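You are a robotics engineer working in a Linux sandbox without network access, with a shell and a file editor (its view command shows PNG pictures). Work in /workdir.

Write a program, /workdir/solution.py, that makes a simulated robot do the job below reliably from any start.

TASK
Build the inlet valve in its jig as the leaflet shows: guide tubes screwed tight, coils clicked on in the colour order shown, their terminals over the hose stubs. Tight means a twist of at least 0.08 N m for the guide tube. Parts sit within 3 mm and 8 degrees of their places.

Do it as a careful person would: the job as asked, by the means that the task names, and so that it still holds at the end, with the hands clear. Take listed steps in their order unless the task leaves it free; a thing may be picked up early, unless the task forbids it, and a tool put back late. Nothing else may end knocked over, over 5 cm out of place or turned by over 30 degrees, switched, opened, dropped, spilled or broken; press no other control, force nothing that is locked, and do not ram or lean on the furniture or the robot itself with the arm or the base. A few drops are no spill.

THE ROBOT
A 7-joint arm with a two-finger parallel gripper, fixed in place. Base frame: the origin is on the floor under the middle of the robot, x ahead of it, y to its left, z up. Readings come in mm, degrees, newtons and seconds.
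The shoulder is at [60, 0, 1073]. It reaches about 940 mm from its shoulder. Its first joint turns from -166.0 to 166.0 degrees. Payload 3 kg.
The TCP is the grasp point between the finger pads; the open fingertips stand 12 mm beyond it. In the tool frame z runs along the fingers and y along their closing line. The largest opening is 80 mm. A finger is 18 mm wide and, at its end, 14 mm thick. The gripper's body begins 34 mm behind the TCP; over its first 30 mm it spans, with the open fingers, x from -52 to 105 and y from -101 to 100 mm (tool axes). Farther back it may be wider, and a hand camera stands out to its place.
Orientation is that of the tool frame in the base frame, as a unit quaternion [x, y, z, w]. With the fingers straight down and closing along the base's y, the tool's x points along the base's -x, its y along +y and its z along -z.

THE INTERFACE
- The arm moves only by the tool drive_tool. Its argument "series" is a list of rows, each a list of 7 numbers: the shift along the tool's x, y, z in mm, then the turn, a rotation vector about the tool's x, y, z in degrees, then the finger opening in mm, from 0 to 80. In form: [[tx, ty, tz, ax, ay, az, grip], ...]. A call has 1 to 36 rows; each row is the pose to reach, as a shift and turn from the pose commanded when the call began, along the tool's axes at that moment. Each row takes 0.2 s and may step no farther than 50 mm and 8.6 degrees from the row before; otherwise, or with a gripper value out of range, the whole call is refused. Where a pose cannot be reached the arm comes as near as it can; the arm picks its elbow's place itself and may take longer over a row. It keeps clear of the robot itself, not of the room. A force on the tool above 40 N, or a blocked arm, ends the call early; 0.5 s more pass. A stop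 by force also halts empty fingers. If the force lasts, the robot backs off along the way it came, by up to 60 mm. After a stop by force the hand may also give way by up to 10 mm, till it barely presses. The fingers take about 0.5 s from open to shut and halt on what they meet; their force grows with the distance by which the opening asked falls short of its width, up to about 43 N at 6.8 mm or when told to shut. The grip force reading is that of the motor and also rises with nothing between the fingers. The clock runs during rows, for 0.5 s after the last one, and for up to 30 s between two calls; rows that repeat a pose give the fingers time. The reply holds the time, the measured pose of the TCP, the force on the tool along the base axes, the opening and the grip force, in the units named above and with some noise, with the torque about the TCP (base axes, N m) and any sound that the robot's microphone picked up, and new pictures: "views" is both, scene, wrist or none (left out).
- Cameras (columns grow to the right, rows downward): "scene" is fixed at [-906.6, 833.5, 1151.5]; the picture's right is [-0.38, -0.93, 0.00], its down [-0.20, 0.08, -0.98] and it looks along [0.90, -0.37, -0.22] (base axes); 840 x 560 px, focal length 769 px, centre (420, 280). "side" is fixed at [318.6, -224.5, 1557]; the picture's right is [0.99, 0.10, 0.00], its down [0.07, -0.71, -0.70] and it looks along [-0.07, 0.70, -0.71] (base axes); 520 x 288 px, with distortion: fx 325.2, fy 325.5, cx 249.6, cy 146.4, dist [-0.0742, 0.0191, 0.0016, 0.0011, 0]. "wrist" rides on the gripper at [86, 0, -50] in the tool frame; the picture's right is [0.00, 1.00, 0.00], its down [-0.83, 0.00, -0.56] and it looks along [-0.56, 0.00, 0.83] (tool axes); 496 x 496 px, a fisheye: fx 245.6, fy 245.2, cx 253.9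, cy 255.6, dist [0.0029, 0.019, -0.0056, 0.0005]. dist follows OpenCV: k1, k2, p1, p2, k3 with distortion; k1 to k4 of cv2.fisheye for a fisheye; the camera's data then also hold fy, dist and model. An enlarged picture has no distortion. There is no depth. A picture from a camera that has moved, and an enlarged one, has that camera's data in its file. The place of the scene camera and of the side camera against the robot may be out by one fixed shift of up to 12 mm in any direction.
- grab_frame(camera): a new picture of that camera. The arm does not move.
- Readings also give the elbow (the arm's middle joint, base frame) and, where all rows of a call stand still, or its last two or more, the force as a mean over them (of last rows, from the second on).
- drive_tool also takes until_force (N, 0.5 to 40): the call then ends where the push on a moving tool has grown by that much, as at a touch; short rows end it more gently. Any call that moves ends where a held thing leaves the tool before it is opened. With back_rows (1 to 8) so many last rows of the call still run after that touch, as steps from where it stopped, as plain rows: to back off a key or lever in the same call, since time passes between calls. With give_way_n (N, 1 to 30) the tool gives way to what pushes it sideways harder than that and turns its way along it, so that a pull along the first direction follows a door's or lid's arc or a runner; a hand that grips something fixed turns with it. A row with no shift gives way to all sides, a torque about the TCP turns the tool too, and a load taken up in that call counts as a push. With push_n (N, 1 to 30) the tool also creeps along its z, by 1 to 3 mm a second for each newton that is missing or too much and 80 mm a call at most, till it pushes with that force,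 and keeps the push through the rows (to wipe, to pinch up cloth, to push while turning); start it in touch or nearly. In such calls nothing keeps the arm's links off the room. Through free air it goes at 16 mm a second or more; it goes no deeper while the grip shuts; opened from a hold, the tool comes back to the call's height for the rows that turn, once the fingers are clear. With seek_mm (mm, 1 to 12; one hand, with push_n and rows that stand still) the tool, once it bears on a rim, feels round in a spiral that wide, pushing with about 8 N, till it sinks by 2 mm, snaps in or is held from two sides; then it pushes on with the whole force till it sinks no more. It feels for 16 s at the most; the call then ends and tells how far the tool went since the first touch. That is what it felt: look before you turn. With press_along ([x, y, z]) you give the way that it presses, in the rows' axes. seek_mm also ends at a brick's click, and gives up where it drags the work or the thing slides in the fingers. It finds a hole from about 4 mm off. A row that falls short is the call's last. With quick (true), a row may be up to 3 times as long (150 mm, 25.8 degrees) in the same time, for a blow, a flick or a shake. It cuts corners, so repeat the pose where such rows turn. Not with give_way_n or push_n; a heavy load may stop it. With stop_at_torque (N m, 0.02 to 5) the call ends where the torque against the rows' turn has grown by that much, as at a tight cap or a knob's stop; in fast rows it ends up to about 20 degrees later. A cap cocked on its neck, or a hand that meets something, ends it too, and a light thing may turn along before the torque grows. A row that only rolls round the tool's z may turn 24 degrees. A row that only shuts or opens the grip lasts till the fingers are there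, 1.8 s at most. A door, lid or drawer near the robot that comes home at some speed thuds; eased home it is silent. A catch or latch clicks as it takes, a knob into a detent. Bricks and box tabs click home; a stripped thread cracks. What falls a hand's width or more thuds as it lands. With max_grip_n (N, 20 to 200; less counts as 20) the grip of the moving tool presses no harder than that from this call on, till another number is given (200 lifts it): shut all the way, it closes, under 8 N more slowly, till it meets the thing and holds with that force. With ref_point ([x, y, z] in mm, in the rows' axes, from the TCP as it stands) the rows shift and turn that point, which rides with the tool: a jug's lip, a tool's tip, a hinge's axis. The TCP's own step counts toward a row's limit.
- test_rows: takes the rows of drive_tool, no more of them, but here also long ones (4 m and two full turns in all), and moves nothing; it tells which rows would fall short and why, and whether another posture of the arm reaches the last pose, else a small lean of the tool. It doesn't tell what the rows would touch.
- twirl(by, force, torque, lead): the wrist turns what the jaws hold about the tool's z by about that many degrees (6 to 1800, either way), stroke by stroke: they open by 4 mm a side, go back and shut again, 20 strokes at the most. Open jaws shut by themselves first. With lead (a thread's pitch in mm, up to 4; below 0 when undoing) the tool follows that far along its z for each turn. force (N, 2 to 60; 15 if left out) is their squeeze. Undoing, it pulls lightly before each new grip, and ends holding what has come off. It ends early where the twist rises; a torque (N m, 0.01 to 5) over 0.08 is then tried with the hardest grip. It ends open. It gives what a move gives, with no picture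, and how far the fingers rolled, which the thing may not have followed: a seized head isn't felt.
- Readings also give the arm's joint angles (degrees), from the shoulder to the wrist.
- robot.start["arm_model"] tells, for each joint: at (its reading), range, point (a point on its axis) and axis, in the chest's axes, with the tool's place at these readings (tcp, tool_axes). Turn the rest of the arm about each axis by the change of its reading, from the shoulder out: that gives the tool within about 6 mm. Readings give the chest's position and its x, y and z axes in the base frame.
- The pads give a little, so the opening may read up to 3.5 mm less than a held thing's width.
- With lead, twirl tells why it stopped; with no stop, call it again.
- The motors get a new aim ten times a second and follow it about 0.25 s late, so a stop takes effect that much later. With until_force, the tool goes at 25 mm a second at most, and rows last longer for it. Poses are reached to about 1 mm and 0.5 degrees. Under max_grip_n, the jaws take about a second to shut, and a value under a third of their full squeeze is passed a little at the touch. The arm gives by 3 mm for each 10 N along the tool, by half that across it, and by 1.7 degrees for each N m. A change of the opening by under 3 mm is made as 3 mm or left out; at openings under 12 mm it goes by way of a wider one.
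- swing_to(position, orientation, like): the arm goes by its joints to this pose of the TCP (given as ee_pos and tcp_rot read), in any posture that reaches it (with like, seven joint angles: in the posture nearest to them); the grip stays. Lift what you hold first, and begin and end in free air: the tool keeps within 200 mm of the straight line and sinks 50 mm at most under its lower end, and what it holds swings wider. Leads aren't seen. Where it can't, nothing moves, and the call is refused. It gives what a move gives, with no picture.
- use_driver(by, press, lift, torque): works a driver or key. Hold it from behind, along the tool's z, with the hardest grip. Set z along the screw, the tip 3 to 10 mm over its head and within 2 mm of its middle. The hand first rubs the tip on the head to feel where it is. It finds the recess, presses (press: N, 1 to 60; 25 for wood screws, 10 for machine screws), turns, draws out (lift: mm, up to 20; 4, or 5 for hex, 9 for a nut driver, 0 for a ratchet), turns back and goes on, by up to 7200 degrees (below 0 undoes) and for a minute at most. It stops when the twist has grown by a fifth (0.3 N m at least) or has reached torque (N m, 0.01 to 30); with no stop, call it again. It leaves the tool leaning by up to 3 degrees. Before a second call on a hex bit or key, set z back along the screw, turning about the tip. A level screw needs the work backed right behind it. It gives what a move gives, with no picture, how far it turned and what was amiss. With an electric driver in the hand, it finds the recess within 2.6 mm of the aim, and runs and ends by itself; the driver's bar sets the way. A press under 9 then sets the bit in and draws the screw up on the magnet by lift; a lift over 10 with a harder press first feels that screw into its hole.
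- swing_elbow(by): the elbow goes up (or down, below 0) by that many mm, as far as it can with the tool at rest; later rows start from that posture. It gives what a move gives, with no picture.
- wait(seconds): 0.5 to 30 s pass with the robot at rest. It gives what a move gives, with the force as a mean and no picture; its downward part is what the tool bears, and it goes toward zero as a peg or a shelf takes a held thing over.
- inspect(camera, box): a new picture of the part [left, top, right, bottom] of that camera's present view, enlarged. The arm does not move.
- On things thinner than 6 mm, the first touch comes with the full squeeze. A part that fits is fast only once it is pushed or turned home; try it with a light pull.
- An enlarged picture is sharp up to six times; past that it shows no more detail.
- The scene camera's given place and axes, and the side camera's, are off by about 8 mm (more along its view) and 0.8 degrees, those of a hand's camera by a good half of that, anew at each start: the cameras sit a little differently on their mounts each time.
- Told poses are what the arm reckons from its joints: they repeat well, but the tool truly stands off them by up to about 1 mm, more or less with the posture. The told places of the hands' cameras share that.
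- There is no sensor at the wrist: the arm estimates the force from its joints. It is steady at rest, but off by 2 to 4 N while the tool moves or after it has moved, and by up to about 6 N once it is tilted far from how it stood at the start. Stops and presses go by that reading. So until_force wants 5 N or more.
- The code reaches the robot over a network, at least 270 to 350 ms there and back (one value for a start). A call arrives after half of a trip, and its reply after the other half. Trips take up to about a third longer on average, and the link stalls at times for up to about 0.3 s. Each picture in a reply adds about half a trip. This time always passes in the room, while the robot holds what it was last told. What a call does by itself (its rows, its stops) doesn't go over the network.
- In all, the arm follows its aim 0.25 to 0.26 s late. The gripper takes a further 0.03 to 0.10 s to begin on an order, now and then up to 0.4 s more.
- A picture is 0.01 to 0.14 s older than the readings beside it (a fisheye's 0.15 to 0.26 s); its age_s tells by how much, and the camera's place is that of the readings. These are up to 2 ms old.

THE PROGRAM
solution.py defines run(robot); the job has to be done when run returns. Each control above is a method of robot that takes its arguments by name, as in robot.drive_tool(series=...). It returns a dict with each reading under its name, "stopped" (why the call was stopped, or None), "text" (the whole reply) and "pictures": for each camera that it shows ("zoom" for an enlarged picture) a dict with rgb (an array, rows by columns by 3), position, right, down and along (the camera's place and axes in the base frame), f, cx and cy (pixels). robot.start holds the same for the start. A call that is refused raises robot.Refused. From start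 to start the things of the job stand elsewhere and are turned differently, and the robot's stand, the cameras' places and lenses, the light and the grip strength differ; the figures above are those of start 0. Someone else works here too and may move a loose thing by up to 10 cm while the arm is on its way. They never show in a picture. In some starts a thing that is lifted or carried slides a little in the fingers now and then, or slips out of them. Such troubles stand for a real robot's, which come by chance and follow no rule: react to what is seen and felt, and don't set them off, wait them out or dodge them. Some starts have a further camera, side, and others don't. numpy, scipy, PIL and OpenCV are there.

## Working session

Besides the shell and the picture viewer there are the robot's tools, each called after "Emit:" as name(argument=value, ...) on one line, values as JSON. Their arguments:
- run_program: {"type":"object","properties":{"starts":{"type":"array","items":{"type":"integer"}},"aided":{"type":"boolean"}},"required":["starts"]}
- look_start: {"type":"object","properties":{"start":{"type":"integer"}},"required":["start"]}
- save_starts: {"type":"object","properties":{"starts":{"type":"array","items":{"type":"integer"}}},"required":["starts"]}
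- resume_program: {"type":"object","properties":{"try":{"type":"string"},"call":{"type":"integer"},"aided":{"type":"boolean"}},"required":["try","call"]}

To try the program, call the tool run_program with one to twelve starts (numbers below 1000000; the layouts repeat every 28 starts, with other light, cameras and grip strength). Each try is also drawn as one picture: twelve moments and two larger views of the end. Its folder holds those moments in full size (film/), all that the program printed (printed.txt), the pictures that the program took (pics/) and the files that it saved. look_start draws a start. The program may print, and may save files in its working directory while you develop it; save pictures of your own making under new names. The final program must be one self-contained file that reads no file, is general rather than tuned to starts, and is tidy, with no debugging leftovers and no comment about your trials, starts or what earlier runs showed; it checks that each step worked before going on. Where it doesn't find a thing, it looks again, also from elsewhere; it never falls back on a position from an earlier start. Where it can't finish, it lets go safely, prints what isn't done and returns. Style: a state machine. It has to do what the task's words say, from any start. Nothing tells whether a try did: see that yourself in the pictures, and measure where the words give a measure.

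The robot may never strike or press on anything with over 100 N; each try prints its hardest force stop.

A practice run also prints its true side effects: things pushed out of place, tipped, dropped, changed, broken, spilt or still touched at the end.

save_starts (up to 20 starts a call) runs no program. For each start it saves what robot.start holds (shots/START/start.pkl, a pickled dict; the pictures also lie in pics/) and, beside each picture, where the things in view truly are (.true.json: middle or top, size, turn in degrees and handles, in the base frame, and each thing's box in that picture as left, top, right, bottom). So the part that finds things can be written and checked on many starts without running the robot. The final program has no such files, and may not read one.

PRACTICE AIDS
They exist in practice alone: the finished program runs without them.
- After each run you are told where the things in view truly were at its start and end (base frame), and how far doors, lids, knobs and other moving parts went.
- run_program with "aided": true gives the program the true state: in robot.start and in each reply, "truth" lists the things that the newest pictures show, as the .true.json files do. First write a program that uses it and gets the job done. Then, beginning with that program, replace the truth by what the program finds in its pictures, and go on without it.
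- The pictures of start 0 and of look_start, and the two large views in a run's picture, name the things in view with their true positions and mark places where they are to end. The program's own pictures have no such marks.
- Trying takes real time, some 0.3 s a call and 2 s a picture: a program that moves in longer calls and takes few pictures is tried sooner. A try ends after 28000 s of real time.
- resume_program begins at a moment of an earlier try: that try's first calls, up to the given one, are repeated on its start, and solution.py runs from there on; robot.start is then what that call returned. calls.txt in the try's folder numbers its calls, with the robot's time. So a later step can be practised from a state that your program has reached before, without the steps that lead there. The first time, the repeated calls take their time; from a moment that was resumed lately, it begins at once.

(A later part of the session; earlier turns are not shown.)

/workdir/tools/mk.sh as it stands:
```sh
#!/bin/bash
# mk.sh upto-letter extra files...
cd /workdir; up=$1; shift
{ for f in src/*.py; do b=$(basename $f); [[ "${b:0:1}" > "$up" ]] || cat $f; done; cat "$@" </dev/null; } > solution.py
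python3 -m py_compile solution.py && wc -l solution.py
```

```bash
cd /workdir; tools/mk.sh z; grep -n "truth\|pickle\|open(\|imwrite\|LOG\b" solution.py | head; head -30 solution.py; cat src/o_machine.py
```

```text
2663 solution.py
"""Builds the inlet valve in its jig.

Lengths are in mm and angles in degrees. A pose is a 4x4 matrix. The program finds the board and the valve body,
calibrates the hand camera on the body, reads the coil order off the leaflet and then takes the parts in the leaflet's
order. Each part is located by fitting its model to picture edges, stood up if it lies, carried, put in and checked.
"""
from collections import Counter
from contextlib import suppress
from dataclasses import dataclass, replace
from enum import Enum
from functools import cached_property
from itertools import takewhile

import cv2
import numpy as np
from scipy import ndimage
from scipy.spatial.transform import Rotation

# ---------------------------------------------------------------------------------------------------------------------
# Poses
# ---------------------------------------------------------------------------------------------------------------------

X, Y, Z = np.eye(3)
DOWN = np.diag([-1.0, 1.0, -1.0])


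def unit(v):
    v = np.asarray(v, float)
    return v / np.maximum(np.linalg.norm(v, axis=-1, keepdims=True), 1e-12)

# ---------------------------------------------------------------------------------------------------------------------
# The state machine
# ---------------------------------------------------------------------------------------------------------------------

State = Enum("State", "FIND_BOARD CALIBRATE READ_LEAFLET CHECK_JIG PUT_BACK SURVEY CHOOSE LOCATE RESTAGE CLEAR DRAG "
                      "GRASP INSERT PRESS TIGHTEN CLICK RELEASE VERIFY RECHECK RESEAT INSPECT RECOVER FINISH DONE")
FASTENING = {TUBES: State.TIGHTEN, COILS: State.CLICK}
MOST_SETBACKS, MOST_SHIFTS = 15, 12
OTHER_SIDES = (0, 25, -25)


class Builder:
    """Each state is a method that does one step and returns the next state; a Trouble leads to RECOVER.

    The valve body lies loose in its jig, so a part that may be fast or jammed on it is never lifted.
    """

    def __init__(self, robot):
        self.hand = Hand(robot)
        views = [View(picture) for picture in robot.start["pictures"].values()]
        self.room = Room(search_board(views, self.hand.kinematics.shoulder)[0])
        self.planner = Planner(self.hand, self.room)
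        self.eyes = Eyes(self.hand, self.room, self.planner)
        self.finder = Finder(self.eyes, self.room)
        self.handler = Handler(self.hand, self.room, self.planner, self.eyes)
        self.places = []
        self.part = self.move = self.trouble = self.hint = None
        self.setbacks = self.shifts = 0
        self.inspected = False

    @property
    def open_places(self):
        return [place for place in self.places if not (place.part and place.part.fitted)]

    @property
    def place(self):
        return next(iter(self.open_places), None)

    def run(self):
        """Goes from state to state; a refused call or a fit with nothing to go on counts as a Trouble."""
        state = State.FIND_BOARD
        while state is not State.DONE:
            try:
                state = getattr(self, state.name.lower())()
            except (Trouble, self.hand.robot.Refused, ValueError) as trouble:
                print(f"{state.name}: {trouble}")
                self.trouble, self.setbacks = trouble, self.setbacks + 1
                state = State.RECOVER if self.setbacks < 2 * MOST_SETBACKS else State.DONE

    def lacks(self):
        """What isn't done."""
        if not self.places:
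            return ["the whole valve, as the workplace couldn't be made out"]
        astray = [] if self.room.in_jig(self.room.body) else ["valve body in its jig"]
        return astray + [str(place) for place in self.places if not place.right]

    def find_board(self):
        self.hand.set_grip(OPEN)
        if not any(self.eyes.find_body(yaw, 12 + abs(yaw) / 2) for yaw in OTHER_SIDES):
            raise Trouble("the valve body isn't in sight")
        if not any(self.eyes.find_leaflet(yaw) for yaw in OTHER_SIDES):
            raise Trouble("the leaflet isn't in sight")
        return State.CHOOSE if self.places else State.CALIBRATE

    def calibrate(self):
        if not self.eyes.calibrate():
            raise Trouble("the sights of the valve body don't agree")
        self.eyes.centre_camera()
        return State.READ_LEAFLET

    def read_leaflet(self):
        for yaw in OTHER_SIDES:
            colours = self.eyes.find_leaflet(yaw) and self.eyes.read_leaflet(yaw)
            if colours:
                self.places = leaflet_steps(colours)
                return State.SURVEY
        raise Trouble("the leaflet can't be read")

    def check_jig(self):
        self.hand.set_grip(OPEN)
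        if not self.eyes.survey_body():
            return State.FIND_BOARD
        if not self.room.in_jig(self.room.body):
            return State.PUT_BACK
        self.eyes.find_leaflet(0)
        return State.CHOOSE if self.place.part else State.SURVEY

    def put_back(self):
        self.count_shift()
        self.handler.put_body_back()
        return State.CHECK_JIG

    def survey(self):
        """Finds every loose part, those that are easiest to tell first, and at any rate one for the next place."""
        finder, sort = self.finder, (self.place.kind, self.place.colour)
        self.hand.set_grip(OPEN)
        if self.hint is not None:
            finder.review(self.hint)
        finder.find(Counter((place.kind, place.colour) for kind in (COILS, STRAINERS, TUBES, DIAPHRAGMS, PLUNGERS)
                            for place in self.open_places if place.kind is kind), finder.sweeps(self.hint))
        finder.find(Counter([sort]), finder.close_sweeps(self.hint))
        if not self.room.loose(*sort):
            self.setbacks += MOST_SETBACKS // 3
            raise Trouble(f"no {self.place.kind.name} is in sight")
        return State.CHOOSE

    def choose(self):
        """Picks the next move: one that gets a part on toward the next place, else one that makes room for that."""
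        if not self.place:
            return State.FINISH if self.inspected else State.INSPECT
        if self.place.part:
            return State.RECHECK
        parts = sorted(self.room.loose(self.place.kind, self.place.colour), key=lambda part: (
            part.failures, part.kind.flips(part.frame), np.linalg.norm(part.middle - self.room.body[:3, 3])))
        if not parts:
            return State.SURVEY
        near = sorted(self.room.parts, key=lambda other: np.linalg.norm(other.middle - parts[0].middle))
        movable = [other for other in near if not other.fitted and not other.cleared
                   and (other in parts or np.linalg.norm(other.middle - parts[0].middle) < 110)]
        for self.planner.finger_margin in (FINGER_MARGIN, 0.0):
            if self.plan(self.planner.progress, parts):
                return State.GRASP if self.move.release is None else State.RESTAGE
            if self.plan(self.planner.clearing, movable):
                return State.CLEAR
        self.planner.finger_margin = FINGER_MARGIN
        if self.plan(self.planner.dragging, parts):
            return State.DRAG
        self.part = parts[0]
        raise Trouble(f"the fingers can't get at a {self.place.kind.name}")

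    def plan(self, planning, parts):
        """Takes the first of some parts for which there is a move; tells whether there was one."""
        for self.part in parts:
            self.move = planning(self.part)
            if self.move:
                return True
        return False

    def locate(self):
        if self.finder.locate(self.part, 16):
            return State.CHOOSE
        self.room.parts.remove(self.part)
        self.hint, self.part = self.part.middle, None
        return State.SURVEY

    def restage(self):
        """Takes a part that can't go into the valve as it is and sets it down in a better way."""
        self.count_shift()
        self.handler.grasp(self.part, self.move)
        self.handler.lift()
        self.handler.set_down(self.move.release)
        return State.LOCATE

    def clear(self):
        """Takes a part that is hemmed in, or in the way, to a free place."""
        state = self.restage()
        self.part.cleared = True
        return state

    def drag(self):
        self.count_shift()
        self.handler.drag(self.part, self.move)
        self.part.cleared = False
        return State.LOCATE

    def count_shift(self):
        self.shifts += 1
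        if self.shifts > MOST_SHIFTS:
            self.shifts, self.setbacks = 0, self.setbacks + MOST_SETBACKS // 3
            raise Trouble("moving things about gets the work no further")

    def grasp(self):
        self.handler.grasp(self.part, self.move)
        self.handler.lift()
        return State.INSERT

    def insert(self):
        """Puts the part in; if it jams, it is let go, to slide home by itself."""
        bears = self.handler.insert(self.place)
        self.place.part = self.part
        return FASTENING.get(self.part.kind, State.PRESS) if bears else State.RELEASE

    def press(self):
        self.handler.press(12)
        return State.RELEASE

    def tighten(self):
        self.place.fast |= self.handler.tighten()
        return State.VERIFY

    def click(self):
        for force in (26, 33):
            self.place.fast |= bool(self.hand.sounds)
            if not self.place.fast:
                self.handler.press(force)
        self.place.fast |= bool(self.hand.sounds)
        return State.RELEASE

    def release(self):
        self.handler.let_go(self.handler.width + self.part.kind.spare)
        return State.VERIFY

    def verify(self):
        """Checks the part from where the hand has just let it go."""
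        if not self.accept(self.eyes.look_twice(self.part.middle, 55, self.part)):
            raise Trouble(f"the {self.place} doesn't sit right")
        return State.CHOOSE

    def accept(self, views):
        """Closes the present place if its part is fast, where it has to be, and the pictures show it in place.

        A part that is fast but stays wrong is left as it is, so that the rest can still be built.
        """
        place = self.place
        distance, turned = self.handler.misfit(place, views)
        place.right = (distance <= PLACE_TOLERANCE and turned <= TURN_TOLERANCE
                       and (place.fast or place.kind not in FASTENING))
        if not (place.right or place.fast and place.rechecks >= 3):
            return False
        place.part.fitted, self.part, self.hint, self.setbacks, self.shifts = True, None, None, 0, 0
        self.start_afresh()
        return True

    def recheck(self):
        """Checks a part that has been put in from other sides; one that is loose and well off is fetched anew."""
        place, self.part = self.place, self.place.part
        place.rechecks += 1
        target = self.room.body @ place.frame
        views = self.eyes.views(carry(target, place.kind.shape.middle), 55, 170, 2, self.part)
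        if not views:
            raise Trouble(f"there is no sight of the {place}")
        if self.accept(views):
            return State.CHOOSE
        close = self.part.seen and gap(self.part.frame, target)[0] < 4 and angle(self.part.frame[:3, 2], Z) < 6
        if place.fast or close and place.rechecks % 3:
            return State.RESEAT
        place.part = None
        return State.LOCATE

    def reseat(self):
        part, grips = self.part, self.part.kind.top_grips
        _, station = self.planner.at_valve(part.frame @ grips.tools, grips.widths[0] + part.kind.spare, part)
        self.handler.grasp(part, Move(part.frame, station, grips.widths[0]))
        self.handler.straighten(self.place)
        return FASTENING.get(self.part.kind, State.PRESS)

    def inspect(self):
        """Opens the places of the parts that still show, to be checked once more."""
        self.inspected = True
        for place in self.places:
            place.part.fitted = place.kind not in (STRAINERS, COILS)
        return State.CHECK_JIG

    def recover(self):
        """Frees the hand, then looks again: at the part in question or, after several setbacks, at everything."""
        handler, put_in = self.handler, self.place and self.place.part
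        if not handler.part:
            handler.unclamp()
            if self.part:
                self.part.failures += 1
        elif isinstance(self.trouble, Dropped):
            handler.forget()
            handler.unclamp()
            self.part.frame = self.landing(self.part)
        elif put_in:
            handler.let_go(handler.width + 3.5)
        else:
            handler.lift()
            handler.put_away()
        if self.setbacks >= MOST_SETBACKS or self.places and not self.place:
            return State.FINISH
        if self.part and self.setbacks % 3 and not isinstance(self.trouble, Astray):
            return State.RECHECK if put_in else State.LOCATE
        self.hint, self.part = self.part.middle if self.part else self.hint, None
        if self.setbacks % 2 == 0:
            self.start_afresh()
        return State.CHECK_JIG if self.places else State.FIND_BOARD

    def start_afresh(self):
        self.planner.shunned.clear()
        for part in self.room.parts:
            part.cleared = False

    def landing(self, part):
        """Where a part that fell is likely to be: in its place if it was over that, else on what lies under it."""
        target = self.room.body @ self.place.frame
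        if np.linalg.norm((part.frame - target)[:2, 3]) < 12:
            return pose(part.frame[:3, :3], target[:3, 3] + Z * self.place.bearing)
        return part.kind.toppled(part.frame, self.room.floor(part.middle))

    def finish(self):
        self.eyes.go_to_sight(self.room.board[:3, 3], 400, 0, 12)
        self.hand.set_grip(OPEN)
        return State.DONE


def run(robot):
    builder = Builder(robot)
    builder.run()
    for lack in builder.lacks():
        print(f"Not done: {lack}")
    if not builder.lacks():
        print("The inlet valve is built.")
```

Emit:
run_program(starts=[205,206,207,210,211,213])

```text
start 205: the program ran to its end; ended at 1947 s after 955 calls; force stops 0; side effects: none; picture: runs/035_start205/film.png
truly, at the start (base frame, mm): diaphragm middle [70.0, 669.0, 764.0], turned 158.0 degrees; plunger middle [186.0, 838.0, 768.0], turned 103.0 degrees; diaphragm middle [260.0, 447.0, 764.0], turned 88.0 degrees; plunger middle [186.0, 781.0, 768.0], turned -177.0 degrees; diaphragm middle [203.0, 487.0, 764.0], turned -34.0 degrees; plunger middle [241.0, 805.0, 754.0], turned 19.0 degrees; inlet strainer middle [136.0, 763.0, 767.0], turned 75.0 degrees; guide tube middle [600.0, 422.0, 767.0], turned 92.0 degrees; red coil middle [480.0, 532.0, 769.0], turned 99.0 degrees; guide tube middle [296.0, 352.0, 758.0], turned -146.0 degrees; blue coil middle [548.0, 331.0, 769.0], turned 126.0 degrees; guide tube middle [472.0, 234.0, 767.0], turned -86.0 degrees; green coil middle [440.0, 417.0, 769.0], turned 74.0 degrees
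truly, at the end (base frame, mm): diaphragm middle [371.0, 478.0, 786.0], turned 101.0 degrees; plunger middle [371.0, 478.0, 802.0], turned 91.0 degrees; diaphragm middle [300.0, 549.0, 786.0], turned 69.0 degrees; plunger middle [300.0, 549.0, 802.0], turned -144.0 degrees; diaphragm middle [335.0, 513.0, 786.0], turned -59.0 degrees; plunger middle [335.0, 513.0, 802.0], turned -7.0 degrees; inlet strainer middle [265.0, 584.0, 801.0], turned 135.0 degrees; guide tube middle [300.0, 548.0, 808.0], turned 17.0 degrees; red coil middle [294.0, 543.0, 816.0], turned -45.0 degrees; guide tube middle [370.0, 478.0, 808.0], turned 2.0 degrees; blue coil middle [330.0, 508.0, 816.0], turned -45.0 degrees; guide tube middle [335.0, 513.0, 808.0], turned -53.0 degrees; green coil middle [365.0, 472.0, 816.0], turned -45.0 degrees; inlet valve body middle [311.0, 524.0, 778.0], turned -45.0 degrees; inlet valve board middle [318.0, 531.0, 751.0], turned -45.0 degrees; inlet valve leaflet middle [502.0, 767.0, 873.0], turned -37.0 degrees
truly, parts that move: orange gun brake knob turns from 0 (shut) to 180 (open) degrees: 0 at the start, 0 to 0 on the way, 0 at the end
GRASP: the fingers didn't close on the strainer as they should
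INSERT: the part slipped out of the fingers
The inlet valve is built.

start 206: the program ran to its end; ended at 1810 s after 860 calls; force stops 0; side effects: none; picture: runs/035_start206/film.png
truly, at the start (base frame, mm): diaphragm middle [780.0, 73.0, 764.0], turned 13.0 degrees; plunger middle [669.0, 28.0, 768.0], turned 73.0 degrees; diaphragm middle [798.0, -154.0, 764.0], turned -102.0 degrees; plunger middle [936.0, -42.0, 754.0], turned 43.0 degrees; diaphragm middle [897.0, -27.0, 764.0], turned 44.0 degrees; plunger middle [719.0, 122.0, 768.0], turned 117.0 degrees; inlet strainer middle [622.0, -11.0, 767.0], turned -61.0 degrees; guide tube middle [437.0, -184.0, 767.0], turned 165.0 degrees; red coil middle [311.0, -289.0, 769.0], turned -131.0 degrees; guide tube middle [329.0, -213.0, 753.0], turned -71.0 degrees; blue coil middle [683.0, -253.0, 769.0], turned -176.0 degrees; guide tube middle [400.0, -347.0, 767.0], turned -175.0 degrees; green coil middle [481.0, -454.0, 769.0], turned -115.0 degrees
truly, at the end (base frame, mm): diaphragm middle [619.0, -160.0, 786.0], turned 18.0 degrees; diaphragm middle [654.0, -124.0, 786.0], turned -68.0 degrees; diaphragm middle [583.0, -195.0, 786.0], turned 37.0 degrees; inlet strainer middle [690.0, -89.0, 801.0], turned -135.0 degrees; guide tube middle [654.0, -124.0, 808.0], turned 104.0 degrees; red coil middle [649.0, -119.0, 816.0], turned -136.0 degrees; guide tube middle [583.0, -195.0, 808.0], turned -110.0 degrees; blue coil middle [613.0, -154.0, 816.0], turned -135.0 degrees; guide tube middle [619.0, -160.0, 808.0], turned 150.0 degrees; green coil middle [578.0, -190.0, 816.0], turned -134.0 degrees; inlet valve body middle [630.0, -136.0, 778.0], turned -135.0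 degrees; inlet valve board middle [636.0, -141.0, 751.0], turned -135.0 degrees; inlet valve leaflet middle [904.0, -283.0, 873.0], turned -127.0 degrees
truly, parts that move: orange gun brake knob turns from 0 (shut) to 180 (open) degrees: 0 at the start, 0 to 0 on the way, 0 at the end; orange gun hub turns from 0 (shut) to 360 (open) degrees: -0 at the start, -0 to -0 on the way, -0 at the end
INSERT: the plunger has slid too far in the fingers
The inlet valve is built.

start 207: the program ran to its end; ended at 2005 s after 1003 calls; force stops 0; side effects: none; picture: runs/035_start207/film.png
truly, at the start (base frame, mm): diaphragm middle [532.0, 615.0, 764.0], turned -96.0 degrees; plunger middle [376.0, 582.0, 768.0], turned 162.0 degrees; diaphragm middle [542.0, 716.0, 750.0], turned -32.0 degrees; plunger middle [558.0, 662.0, 768.0], turned 169.0 degrees; diaphragm middle [573.0, 481.0, 764.0], turned 75.0 degrees; plunger middle [448.0, 551.0, 768.0], turned 34.0 degrees; inlet strainer middle [388.0, 283.0, 767.0], turned 171.0 degrees; guide tube middle [353.0, 201.0, 758.0], turned 137.0 degrees; red coil middle [577.0, 220.0, 769.0], turned -47.0 degrees; guide tube middle [617.0, 80.0, 767.0], turned -103.0 degrees; blue coil middle [547.0, -39.0, 756.0], turned -16.0 degrees; guide tube middle [642.0, 146.0, 761.0], turned 4.0 degrees; green coil middle [612.0, 411.0, 769.0], turned 140.0 degrees; inlet valve body middle [491.0, 350.0, 778.0], turned -90.0 degrees; inlet valve board middle [500.0, 350.0, 751.0], turned -90.0 degrees
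truly, at the end (base frame, mm): diaphragm middle [501.0, 325.0, 786.0], turned -167.0 degrees; plunger middle [501.0, 325.0, 802.0], turned 118.0 degrees; diaphragm middle [501.0, 274.0, 786.0], turned -54.0 degrees; plunger middle [500.0, 275.0, 802.0], turned 160.0 degrees; diaphragm middle [500.0, 375.0, 786.0], turned 104.0 degrees; plunger middle [500.0, 375.0, 802.0], turned 28.0 degrees; inlet strainer middle [501.0, 425.0, 801.0], turned 90.0 degrees; guide tube middle [500.0, 324.0, 808.0], turned 54.0 degrees; red coil middle [493.0, 374.0, 816.0], turned -90.0 degrees; guide tube middle [500.0, 374.0, 808.0], turned -34.0 degrees; blue coil middle [493.0, 324.0, 816.0], turned -90.0 degrees; guide tube middle [500.0, 274.0, 808.0], turned -15.0 degrees; green coil middle [493.0, 274.0, 816.0], turned -90.0 degrees; inlet valve body middle [492.0, 349.0, 778.0], turned -90.0 degrees; inlet valve board middle [500.0, 350.0, 751.0], turned -90.0 degrees; inlet valve leaflet middle [791.0, 423.0, 873.0], turned -89.0 degrees
truly, parts that move: orange gun brake knob turns from 0 (shut) to 180 (open) degrees: 0 at the start, 0 to 0 on the way, 0 at the end; orange gun hub turns from 0 (shut) to 360 (open) degrees: -0 at the start, -0 to -0 on the way, -0 at the end
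INSERT: the part slipped out of the fingers
GRASP: the part slipped out of the fingers
The inlet valve is built.

start 210: the program ran to its end; ended at 1840 s after 869 calls; force stops 0; side effects: none; picture: runs/035_start210/film.png
truly, at the start (base frame, mm): diaphragm middle [584.0, 516.0, 764.0], turned -109.0 degrees; plunger middle [712.0, 429.0, 768.0], turned -14.0 degrees; diaphragm middle [763.0, 105.0, 764.0], turned -9.0 degrees; plunger middle [611.0, 460.0, 768.0], turned 149.0 degrees; diaphragm middle [745.0, 336.0, 764.0], turned 117.0 degrees; plunger middle [580.0, 332.0, 768.0], turned -79.0 degrees; inlet strainer middle [764.0, 516.0, 767.0], turned 35.0 degrees; guide tube middle [837.0, -137.0, 753.0], turned -111.0 degrees; red coil middle [610.0, -94.0, 769.0], turned 82.0 degrees; guide tube middle [596.0, -169.0, 753.0], turned 174.0 degrees; blue coil middle [707.0, 170.0, 769.0], turned 1.0 degrees; guide tube middle [722.0, -134.0, 767.0], turned 155.0 degrees; green coil middle [765.0, 183.0, 769.0], turned -135.0 degrees; inlet valve body middle [641.0, 200.0, 778.0], turned -90.0 degrees; inlet valve board middle [650.0, 200.0, 751.0], turned -90.0 degrees
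truly, at the end (base frame, mm): diaphragm middle [650.0, 125.0, 786.0], turned -108.0 degrees; inlet strainer middle [650.0, 275.0, 801.0], turned 90.0 degrees; guide tube middle [650.0, 175.0, 808.0], turned 95.0 degrees; red coil middle [643.0, 225.0, 816.0], turned -90.0 degrees; guide tube middle [650.0, 125.0, 808.0], turned -82.0 degrees; blue coil middle [643.0, 175.0, 816.0], turned -90.0 degrees; guide tube middle [650.0, 225.0, 808.0], turned -49.0 degrees; green coil middle [643.0, 125.0, 816.0], turned -90.0 degrees; inlet valve body middle [641.0, 200.0, 778.0], turned -90.0 degrees; inlet valve board middle [650.0, 200.0, 751.0], turned -90.0 degrees; inlet valve leaflet middle [944.0, 185.0, 873.0], turned -95.0 degrees
truly, parts that move: orange gun brake knob turns from 0 (shut) to 180 (open) degrees: 0 at the start, 0 to 0 on the way, 0 at the end; orange gun hub turns from 0 (shut) to 360 (open) degrees: -0 at the start, -0 to -0 on the way, -0 at the end
RECHECK: the valve body isn't where it was
The inlet valve is built.

start 211: the program ran to its end; ended at 2484 s after 1216 calls; force stops 0; side effects: none; picture: runs/035_start211/film.png
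truly, at the start (base frame, mm): diaphragm middle [591.0, 133.0, 764.0], turned -16.0 degrees; plunger middle [449.0, 545.0, 768.0], turned 37.0 degrees; diaphragm middle [382.0, 379.0, 764.0], turned 154.0 degrees; plunger middle [376.0, 549.0, 768.0], turned -173.0 degrees; diaphragm middle [590.0, 394.0, 764.0], turned 152.0 degrees; plunger middle [593.0, 433.0, 768.0], turned -130.0 degrees; inlet strainer middle [393.0, 513.0, 767.0], turned 95.0 degrees; guide tube middle [671.0, -72.0, 753.0], turned 111.0 degrees; red coil middle [531.0, 20.0, 769.0], turned -79.0 degrees; guide tube middle [520.0, -80.0, 767.0], turned 10.0 degrees; blue coil middle [411.0, -57.0, 769.0], turned -113.0 degrees; guide tube middle [608.0, 278.0, 767.0], turned -49.0 degrees; green coil middle [327.0, 261.0, 756.0], turned -69.0 degrees; inlet valve body middle [491.0, 250.0, 778.0], turned -90.0 degrees; inlet valve board middle [500.0, 250.0, 751.0], turned -90.0 degrees
truly, at the end (base frame, mm): diaphragm middle [501.0, 275.0, 786.0], turned -5.0 degrees; plunger middle [501.0, 225.0, 802.0], turned -6.0 degrees; diaphragm middle [501.0, 175.0, 786.0], turned 134.0 degrees; diaphragm middle [501.0, 225.0, 786.0], turned 176.0 degrees; inlet strainer middle [500.0, 325.0, 801.0], turned 91.0 degrees; guide tube middle [500.0, 225.0, 808.0], turned -65.0 degrees; red coil middle [493.0, 275.0, 816.0], turned -90.0 degrees; guide tube middle [500.0, 275.0, 808.0], turned -26.0 degrees; blue coil middle [493.0, 225.0, 816.0], turned -90.0 degrees; guide tube middle [501.0, 175.0, 808.0], turned 128.0 degrees; green coil middle [493.0, 175.0, 816.0], turned -90.0 degrees; inlet valve body middle [492.0, 250.0, 778.0], turned -90.0 degrees; inlet valve board middle [500.0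, 250.0, 751.0], turned -90.0 degrees; inlet valve leaflet middle [787.0, 339.0, 873.0], turned -94.0 degrees
truly, parts that move: clear tape end turns from 0 (shut) to 140 (open) degrees: 0 at the start, 0 to 0 on the way, 0 at the end; orange gun brake knob turns from 0 (shut) to 180 (open) degrees: 0 at the start, 0 to 0 on the way, 0 at the end; orange gun hub turns from 0 (shut) to 360 (open) degrees: -0 at the start, -0 to -0 on the way, -0 at the end
GRASP: the diaphragm isn't where it was
INSERT: the part slipped out of the fingers
INSERT: the plunger has slid too far in the fingers
Setting down: there is no place to set the plunger down
Setting down: there is no place to set the plunger down
INSERT: the guide tube has slid too far in the fingers
The inlet valve is built.

start 213: the program ran to its end; ended at 1962 s after 906 calls; force stops 0; side effects: none; picture: runs/035_start213/film.png
truly, at the start (base frame, mm): diaphragm middle [667.0, 358.0, 764.0], turned -60.0 degrees; plunger middle [568.0, 427.0, 768.0], turned -101.0 degrees; diaphragm middle [487.0, 323.0, 764.0], turned -101.0 degrees; plunger middle [580.0, 666.0, 745.0], turned -178.0 degrees; diaphragm middle [541.0, 592.0, 764.0], turned -28.0 degrees; plunger middle [491.0, 527.0, 768.0], turned -177.0 degrees; inlet strainer middle [543.0, 535.0, 767.0], turned -105.0 degrees; guide tube middle [671.0, 281.0, 767.0], turned 36.0 degrees; red coil middle [518.0, 63.0, 769.0], turned 70.0 degrees; guide tube middle [762.0, 256.0, 753.0], turned 130.0 degrees; blue coil middle [772.0, 7.0, 756.0], turned 121.0 degrees; guide tube middle [600.0, 6.0, 767.0], turned 58.0 degrees; green coil middle [669.0, 188.0, 769.0], turned 89.0 degrees
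truly, at the end (base frame, mm): diaphragm middle [600.0, 324.0, 786.0], turned -62.0 degrees; plunger middle [599.0, 325.0, 802.0], turned -110.0 degrees; diaphragm middle [600.0, 275.0, 786.0], turned -103.0 degrees; diaphragm middle [600.0, 225.0, 786.0], turned -101.0 degrees; plunger middle [600.0, 275.0, 802.0], turned 148.0 degrees; inlet strainer middle [599.0, 375.0, 801.0], turned -89.0 degrees; guide tube middle [600.0, 325.0, 808.0], turned 128.0 degrees; red coil middle [592.0, 325.0, 816.0], turned -90.0 degrees; guide tube middle [600.0, 225.0, 808.0], turned 92.0 degrees; blue coil middle [592.0, 275.0, 816.0], turned -90.0 degrees; guide tube middle [600.0, 275.0, 808.0], turned -60.0 degrees; green coil middle [592.0, 225.0, 816.0], turned -90.0 degrees; inlet valve body middle [591.0, 300.0, 778.0], turned -90.0 degrees; inlet valve board middle [600.0, 300.0, 751.0], turned -90.0 degrees; inlet valve leaflet middle [884.0, 363.0, 873.0], turned -93.0 degrees
truly, parts that move: orange gun brake knob turns from 0 (shut) to 180 (open) degrees: 0 at the start, 0 to 0 on the way, 0 at the end; orange gun hub turns from 0 (shut) to 360 (open) degrees: -0 at the start, -0 to -0 on the way, -0 at the end
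The inlet valve is built.
```

View /workdir/runs/035_start211/film.png

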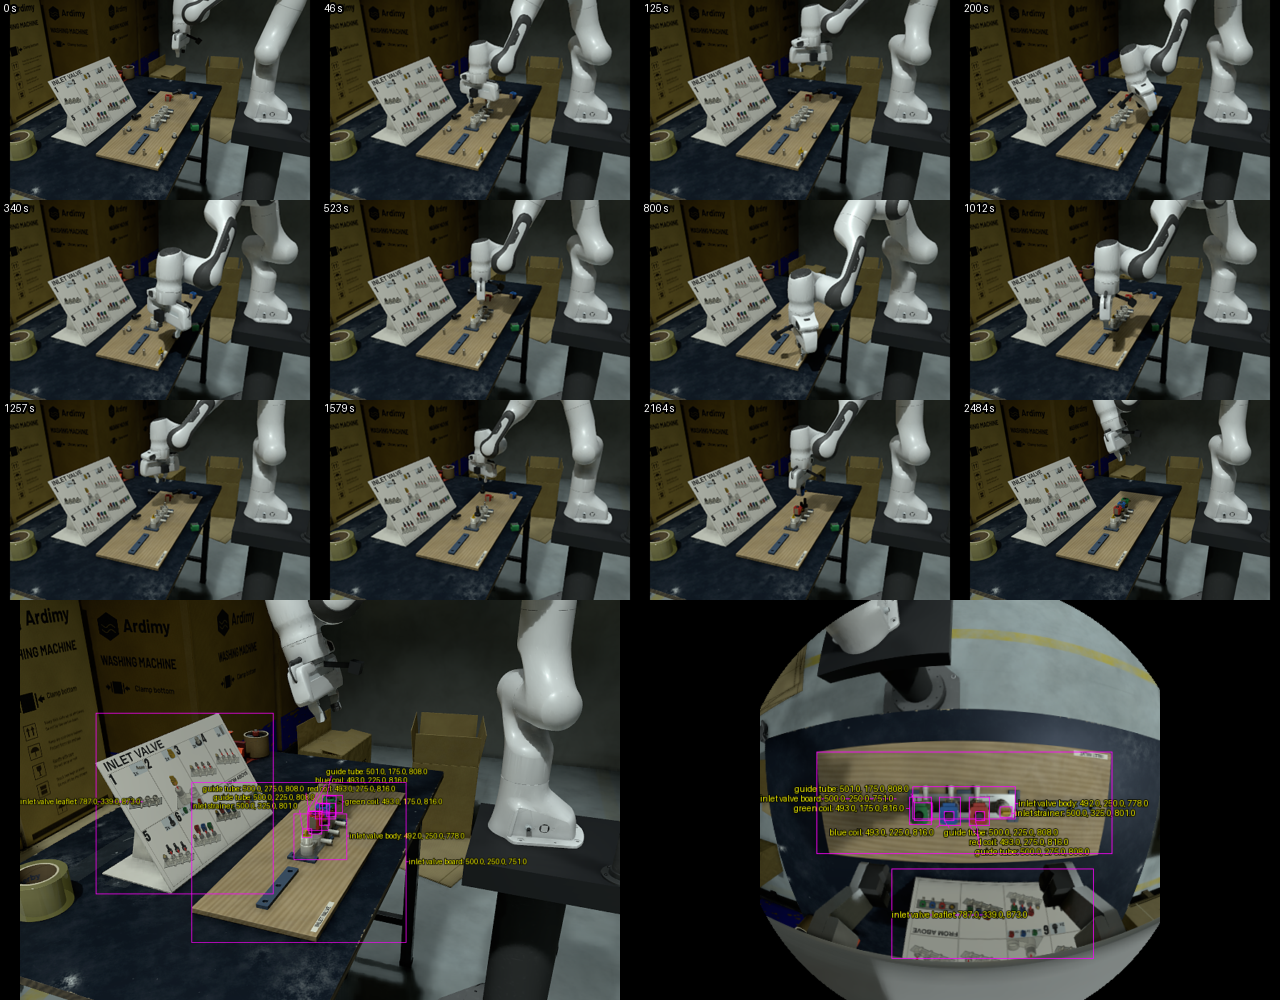

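```bash
cd /workdir; ls runs/035_start211 runs/035_start211/film; ls runs/035_start211/pics | wc -l; df -h . | tail -1; head -5 runs/035_start211/calls.txt; grep -c . runs/035_start211/calls.txt
```

```text
runs/035_start211:
calls.txt
film
film.png
pics
printed.txt
solution.py

runs/035_start211/film:
00_0s.png
01_46s.png
02_125s.png
03_200s.png
04_340s.png
05_523s.png
06_800s.png
07_1012s.png
08_1257s.png
09_1579s.png
10_2164s.png
11_2484s.png
594
/dev/vda        252G   11G   71G  14% /
1 1.4 s drive_tool
2 4.1 s swing_to
3 5.5 s wait
4 5.8 s inspect
5 6.5 s inspect
1210
```

Emit:
run_program(starts=[214,217,218,219,220,226])

```text
start 214: the program ran to its end; ended at 2014 s after 938 calls; force stops 0; side effects: none; picture: runs/036_start214/film.png
truly, at the start (base frame, mm): diaphragm middle [614.0, 236.0, 764.0], turned 140.0 degrees; plunger middle [467.0, 642.0, 768.0], turned -40.0 degrees; diaphragm middle [397.0, 577.0, 764.0], turned -40.0 degrees; plunger middle [644.0, 330.0, 745.0], turned 85.0 degrees; diaphragm middle [377.0, 391.0, 764.0], turned -55.0 degrees; plunger middle [361.0, 457.0, 754.0], turned 176.0 degrees; inlet strainer middle [528.0, 583.0, 767.0], turned -106.0 degrees; guide tube middle [357.0, 234.0, 761.0], turned -171.0 degrees; red coil middle [424.0, -20.0, 769.0], turned -115.0 degrees; guide tube middle [570.0, 317.0, 767.0], turned -90.0 degrees; blue coil middle [380.0, 81.0, 769.0], turned 27.0 degrees; guide tube middle [566.0, 117.0, 767.0], turned -50.0 degrees; green coil middle [508.0, -5.0, 769.0], turned 88.0 degrees; inlet valve body middle [491.0, 300.0, 778.0], turned -90.0 degrees; inlet valve board middle [500.0, 300.0, 751.0], turned -90.0 degrees
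truly, at the end (base frame, mm): diaphragm middle [500.0, 325.0, 786.0], turned 166.0 degrees; diaphragm middle [500.0, 225.0, 786.0], turned -41.0 degrees; diaphragm middle [500.0, 275.0, 786.0], turned -69.0 degrees; inlet strainer middle [500.0, 374.0, 801.0], turned -91.0 degrees; guide tube middle [500.0, 274.0, 808.0], turned 147.0 degrees; red coil middle [492.0, 324.0, 816.0], turned -90.0 degrees; guide tube middle [500.0, 224.0, 808.0], turned 102.0 degrees; blue coil middle [492.0, 274.0, 816.0], turned -90.0 degrees; guide tube middle [500.0, 324.0, 808.0], turned 115.0 degrees; green coil middle [492.0, 224.0, 816.0], turned -90.0 degrees; inlet valve body middle [491.0, 299.0, 778.0], turned -90.0 degrees; inlet valve board middle [500.0, 300.0, 751.0], turned -90.0 degrees; inlet valve leaflet middle [758.0, 184.0, 873.0], turned -91.0 degrees
truly, parts that move: orange gun brake knob turns from 0 (shut) to 180 (open) degrees: 0 at the start, 0 to 0 on the way, 0 at the end; orange gun hub turns from 0 (shut) to 360 (open) degrees: -0 at the start, -0 to -0 on the way, -0 at the end
GRASP: the part slipped out of the fingers
INSERT: the part slipped out of the fingers
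The inlet valve is built.

start 217: the program ran to its end; ended at 1975 s after 947 calls; force stops 0; side effects: none; picture: runs/036_start217/film.png
truly, at the start (base frame, mm): diaphragm middle [706.0, 300.0, 764.0], turned -70.0 degrees; plunger middle [508.0, 218.0, 768.0], turned -152.0 degrees; diaphragm middle [471.0, 330.0, 763.0], turned -7.0 degrees; plunger middle [530.0, 88.0, 768.0], turned -19.0 degrees; diaphragm middle [654.0, 188.0, 764.0], turned -97.0 degrees; plunger middle [574.0, 496.0, 768.0], turned -88.0 degrees; inlet strainer middle [675.0, 368.0, 767.0], turned 53.0 degrees; guide tube middle [581.0, -214.0, 761.0], turned -104.0 degrees; red coil middle [534.0, -21.0, 769.0], turned 36.0 degrees; guide tube middle [698.0, -175.0, 767.0], turned -124.0 degrees; blue coil middle [441.0, 19.0, 757.0], turned -56.0 degrees; guide tube middle [779.0, 47.0, 753.0], turned 156.0 degrees; green coil middle [434.0, -87.0, 756.0], turned -102.0 degrees; inlet valve body middle [591.0, 150.0, 778.0], turned -90.0 degrees; inlet valve board middle [600.0, 150.0, 751.0], turned -90.0 degrees
truly, at the end (base frame, mm): diaphragm middle [600.0, 125.0, 786.0], turned -51.0 degrees; plunger middle [600.0, 124.0, 802.0], turned -156.0 degrees; diaphragm middle [600.0, 74.0, 786.0], turned -42.0 degrees; plunger middle [600.0, 175.0, 802.0], turned 11.0 degrees; diaphragm middle [600.0, 175.0, 786.0], turned -101.0 degrees; plunger middle [600.0, 75.0, 802.0], turned -87.0 degrees; inlet strainer middle [600.0, 225.0, 801.0], turned 88.0 degrees; guide tube middle [600.0, 124.0, 808.0], turned -57.0 degrees; red coil middle [592.0, 174.0, 816.0], turned -89.0 degrees; guide tube middle [600.0, 174.0, 808.0], turned -109.0 degrees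; blue coil middle [592.0, 124.0, 816.0], turned -90.0 degrees; guide tube middle [600.0, 74.0, 808.0], turned 18.0 degrees; green coil middle [592.0, 74.0, 816.0], turned -90.0 degrees; inlet valve body middle [591.0, 149.0, 778.0], turned -90.0 degrees; inlet valve board middle [600.0, 150.0, 751.0], turned -90.0 degrees; inlet valve leaflet middle [893.0, 122.0, 873.0], turned -84.0 degrees
truly, parts that move: orange gun brake knob turns from 0 (shut) to 180 (open) degrees: 0 at the start, 0 to 0 on the way, 0 at the end; orange gun hub turns from 0 (shut) to 360 (open) degrees: -0 at the start, -0 to -0 on the way, -0 at the end
RESTAGE: the part slipped out of the fingers
The inlet valve is built.

start 218: the program ran to its end; ended at 1896 s after 948 calls; force stops 0; side effects: none; picture: runs/036_start218/film.png
truly, at the start (base frame, mm): diaphragm middle [585.0, 348.0, 764.0], turned -25.0 degrees; plunger middle [449.0, 615.0, 754.0], turned 159.0 degrees; diaphragm middle [610.0, 305.0, 764.0], turned 99.0 degrees; plunger middle [390.0, 467.0, 768.0], turned 177.0 degrees; diaphragm middle [406.0, 545.0, 764.0], turned -92.0 degrees; plunger middle [459.0, 430.0, 768.0], turned -165.0 degrees; inlet strainer middle [434.0, 343.0, 767.0], turned -173.0 degrees; guide tube middle [382.0, 364.0, 767.0], turned 87.0 degrees; red coil middle [342.0, 75.0, 756.0], turned -87.0 degrees; guide tube middle [494.0, -150.0, 753.0], turned -97.0 degrees; blue coil middle [643.0, -34.0, 765.0], turned -121.0 degrees; guide tube middle [481.0, 45.0, 767.0], turned -170.0 degrees; green coil middle [390.0, -18.0, 769.0], turned 130.0 degrees; inlet valve body middle [491.0, 250.0, 778.0], turned -90.0 degrees; inlet valve board middle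 [500.0, 250.0, 751.0], turned -90.0 degrees; inlet valve leaflet middle [777.0, 272.0, 873.0], turned -82.0 degrees
truly, at the end (base frame, mm): diaphragm middle [500.0, 225.0, 786.0], turned -59.0 degrees; diaphragm middle [500.0, 276.0, 786.0], turned 128.0 degrees; plunger middle [499.0, 225.0, 802.0], turned 164.0 degrees; diaphragm middle [500.0, 176.0, 786.0], turned -164.0 degrees; plunger middle [500.0, 276.0, 802.0], turned -177.0 degrees; inlet strainer middle [500.0, 325.0, 801.0], turned 91.0 degrees; guide tube middle [500.0, 275.0, 808.0], turned 127.0 degrees; red coil middle [492.0, 275.0, 816.0], turned -90.0 degrees; guide tube middle [500.0, 175.0, 808.0], turned 47.0 degrees; blue coil middle [493.0, 225.0, 816.0], turned -90.0 degrees; guide tube middle [500.0, 225.0, 808.0], turned -60.0 degrees; green coil middle [493.0, 175.0, 816.0], turned -90.0 degrees; inlet valve body middle [491.0, 250.0, 778.0], turned -90.0 degrees; inlet valve board middle [500.0, 250.0, 751.0], turned -90.0 degrees; inlet valve leaflet middle [777.0, 272.0, 873.0], turned -82.0 degrees
truly, parts that move: orange gun brake knob turns from 0 (shut) to 180 (open) degrees: 0 at the start, 0 to 0 on the way, 0 at the end; orange gun hub turns from 0 (shut) to 360 (open) degrees: -0 at the start, -0 to -0 on the way, -0 at the end
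GRASP: the diaphragm isn't where it was
The inlet valve is built.

start 219: the program ran to its end; ended at 2042 s after 952 calls; force stops 0; side effects: none; picture: runs/036_start219/film.png
truly, at the start (base frame, mm): diaphragm middle [511.0, 603.0, 764.0], turned 150.0 degrees; plunger middle [405.0, 654.0, 768.0], turned 84.0 degrees; diaphragm middle [303.0, 472.0, 750.0], turned 124.0 degrees; plunger middle [488.0, 556.0, 768.0], turned -90.0 degrees; diaphragm middle [544.0, 428.0, 764.0], turned 134.0 degrees; plunger middle [510.0, 405.0, 768.0], turned -2.0 degrees; inlet strainer middle [472.0, 481.0, 767.0], turned -138.0 degrees; guide tube middle [558.0, 342.0, 767.0], turned 24.0 degrees; red coil middle [355.0, 339.0, 769.0], turned 155.0 degrees; guide tube middle [519.0, 287.0, 767.0], turned 92.0 degrees; blue coil middle [537.0, -42.0, 756.0], turned 38.0 degrees; guide tube middle [405.0, 216.0, 767.0], turned 16.0 degrees; green coil middle [540.0, 235.0, 769.0], turned 89.0 degrees
truly, at the end (base frame, mm): diaphragm middle [451.0, 275.0, 786.0], turned 158.0 degrees; diaphragm middle [451.0, 324.0, 786.0], turned 87.0 degrees; diaphragm middle [451.0, 374.0, 786.0], turned 145.0 degrees; inlet strainer middle [450.0, 425.0, 801.0], turned -87.0 degrees; guide tube middle [450.0, 375.0, 808.0], turned -139.0 degrees; red coil middle [443.0, 375.0, 816.0], turned -90.0 degrees; guide tube middle [450.0, 275.0, 808.0], turned 171.0 degrees; blue coil middle [443.0, 325.0, 816.0], turned -90.0 degrees; guide tube middle [450.0, 325.0, 808.0], turned 152.0 degrees; green coil middle [443.0, 275.0, 816.0], turned -89.0 degrees; inlet valve body middle [441.0, 350.0, 778.0], turned -90.0 degrees; inlet valve board middle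 [450.0, 350.0, 751.0], turned -90.0 degrees; inlet valve leaflet middle [750.0, 363.0, 873.0], turned -103.0 degrees
truly, parts that move: orange gun brake knob turns from 0 (shut) to 180 (open) degrees: 0 at the start, 0 to 0 on the way, 0 at the end; orange gun hub turns from 0 (shut) to 360 (open) degrees: -0 at the start, -0 to -0 on the way, -0 at the end
VERIFY: the guide tube on seat 1 doesn't sit right
VERIFY: the valve body isn't where it was
The inlet valve is built.

start 220: the program ran to its end; ended at 1978 s after 943 calls; force stops 1, the hardest at 40 N; side effects: none; picture: runs/036_start220/film.png
truly, at the start (base frame, mm): diaphragm middle [309.0, 526.0, 755.0], turned -20.0 degrees; plunger middle [523.0, 664.0, 754.0], turned 100.0 degrees; diaphragm middle [518.0, 424.0, 764.0], turned -23.0 degrees; plunger middle [329.0, 330.0, 768.0], turned 159.0 degrees; diaphragm middle [455.0, 661.0, 755.0], turned 3.0 degrees; plunger middle [421.0, 544.0, 768.0], turned -77.0 degrees; inlet strainer middle [336.0, 371.0, 767.0], turned 156.0 degrees; guide tube middle [457.0, 0.0, 767.0], turned -120.0 degrees; red coil middle [283.0, 276.0, 762.0], turned 98.0 degrees; guide tube middle [579.0, 125.0, 763.0], turned -4.0 degrees; blue coil middle [316.0, 180.0, 769.0], turned -132.0 degrees; guide tube middle [571.0, 46.0, 767.0], turned 33.0 degrees; green coil middle [537.0, 365.0, 769.0], turned 176.0 degrees; inlet valve body middle [441.0, 300.0, 778.0], turned -90.0 degrees
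truly, at the end (base frame, mm): diaphragm middle [449.0, 275.0, 786.0], turned -134.0 degrees; diaphragm middle [449.0, 325.0, 786.0], turned -41.0 degrees; diaphragm middle [449.0, 225.0, 786.0], turned -70.0 degrees; inlet strainer middle [450.0, 374.0, 801.0], turned 90.0 degrees; guide tube middle [450.0, 275.0, 808.0], turned -68.0 degrees; red coil middle [442.0, 325.0, 816.0], turned -90.0 degrees; guide tube middle [450.0, 225.0, 808.0], turned 169.0 degrees; blue coil middle [442.0, 275.0, 816.0], turned -90.0 degrees; guide tube middle [450.0, 325.0, 808.0], turned -95.0 degrees; green coil middle [442.0, 225.0, 816.0], turned -90.0 degrees; inlet valve body middle [441.0, 300.0, 778.0], turned -90.0 degrees; inlet valve board middle [450.0, 300.0, 751.0], turned -90.0 degrees; inlet valve leaflet middle [753.0, 287.0, 873.0], turned -78.0 degrees
truly, parts that move: orange gun brake knob turns from 0 (shut) to 180 (open) degrees: 0 at the start, 0 to 0 on the way, 0 at the end; orange gun hub turns from 0 (shut) to 360 (open) degrees: -0 at the start, -0 to -0 on the way, -0 at the end
The inlet valve is built.

start 226: the program ran to its end; ended at 1945 s after 904 calls; force stops 0; side effects: none; picture: runs/036_start226/film.png
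truly, at the start (base frame, mm): diaphragm middle [383.0, 291.0, 764.0], turned 121.0 degrees; plunger middle [587.0, 528.0, 768.0], turned -57.0 degrees; diaphragm middle [570.0, 354.0, 764.0], turned -148.0 degrees; plunger middle [400.0, 460.0, 768.0], turned 97.0 degrees; diaphragm middle [505.0, 615.0, 750.0], turned 86.0 degrees; plunger middle [392.0, 336.0, 768.0], turned 2.0 degrees; inlet strainer middle [352.0, 162.0, 753.0], turned -42.0 degrees; guide tube middle [471.0, 5.0, 767.0], turned -158.0 degrees; red coil middle [569.0, 227.0, 769.0], turned 21.0 degrees; guide tube middle [498.0, -139.0, 753.0], turned -167.0 degrees; blue coil middle [370.0, -21.0, 769.0], turned -103.0 degrees; guide tube middle [393.0, 105.0, 767.0], turned 5.0 degrees; green coil middle [414.0, 398.0, 769.0], turned 62.0 degrees; inlet valve body middle [491.0, 250.0, 778.0], turned -90.0 degrees; inlet valve board middle [500.0, 250.0, 751.0], turned -90.0 degrees
truly, at the end (base frame, mm): diaphragm middle [500.0, 275.0, 786.0], turned 116.0 degrees; diaphragm middle [500.0, 224.0, 786.0], turned -130.0 degrees; diaphragm middle [500.0, 174.0, 786.0], turned 124.0 degrees; inlet strainer middle [500.0, 325.0, 801.0], turned -88.0 degrees; guide tube middle [500.0, 224.0, 808.0], turned -69.0 degrees; red coil middle [492.0, 274.0, 816.0], turned -90.0 degrees; guide tube middle [500.0, 174.0, 808.0], turned 136.0 degrees; blue coil middle [492.0, 224.0, 816.0], turned -90.0 degrees; guide tube middle [500.0, 274.0, 808.0], turned 142.0 degrees; green coil middle [492.0, 174.0, 816.0], turned -90.0 degrees; inlet valve body middle [491.0, 249.0, 778.0], turned -90.0 degrees; inlet valve board middle [500.0, 250.0, 751.0], turned -90.0 degrees; inlet valve leaflet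 middle [768.0, 317.0, 873.0], turned -92.0 degrees
truly, parts that move: orange gun brake knob turns from 0 (shut) to 180 (open) degrees: 0 at the start, 0 to 0 on the way, 0 at the end; orange gun hub turns from 0 (shut) to 360 (open) degrees: -0 at the start, -0 to -0 on the way, -0 at the end
CLEAR: the fingers didn't close on the coil as they should
CLEAR: the fingers didn't close on the coil as they should
The inlet valve is built.
```

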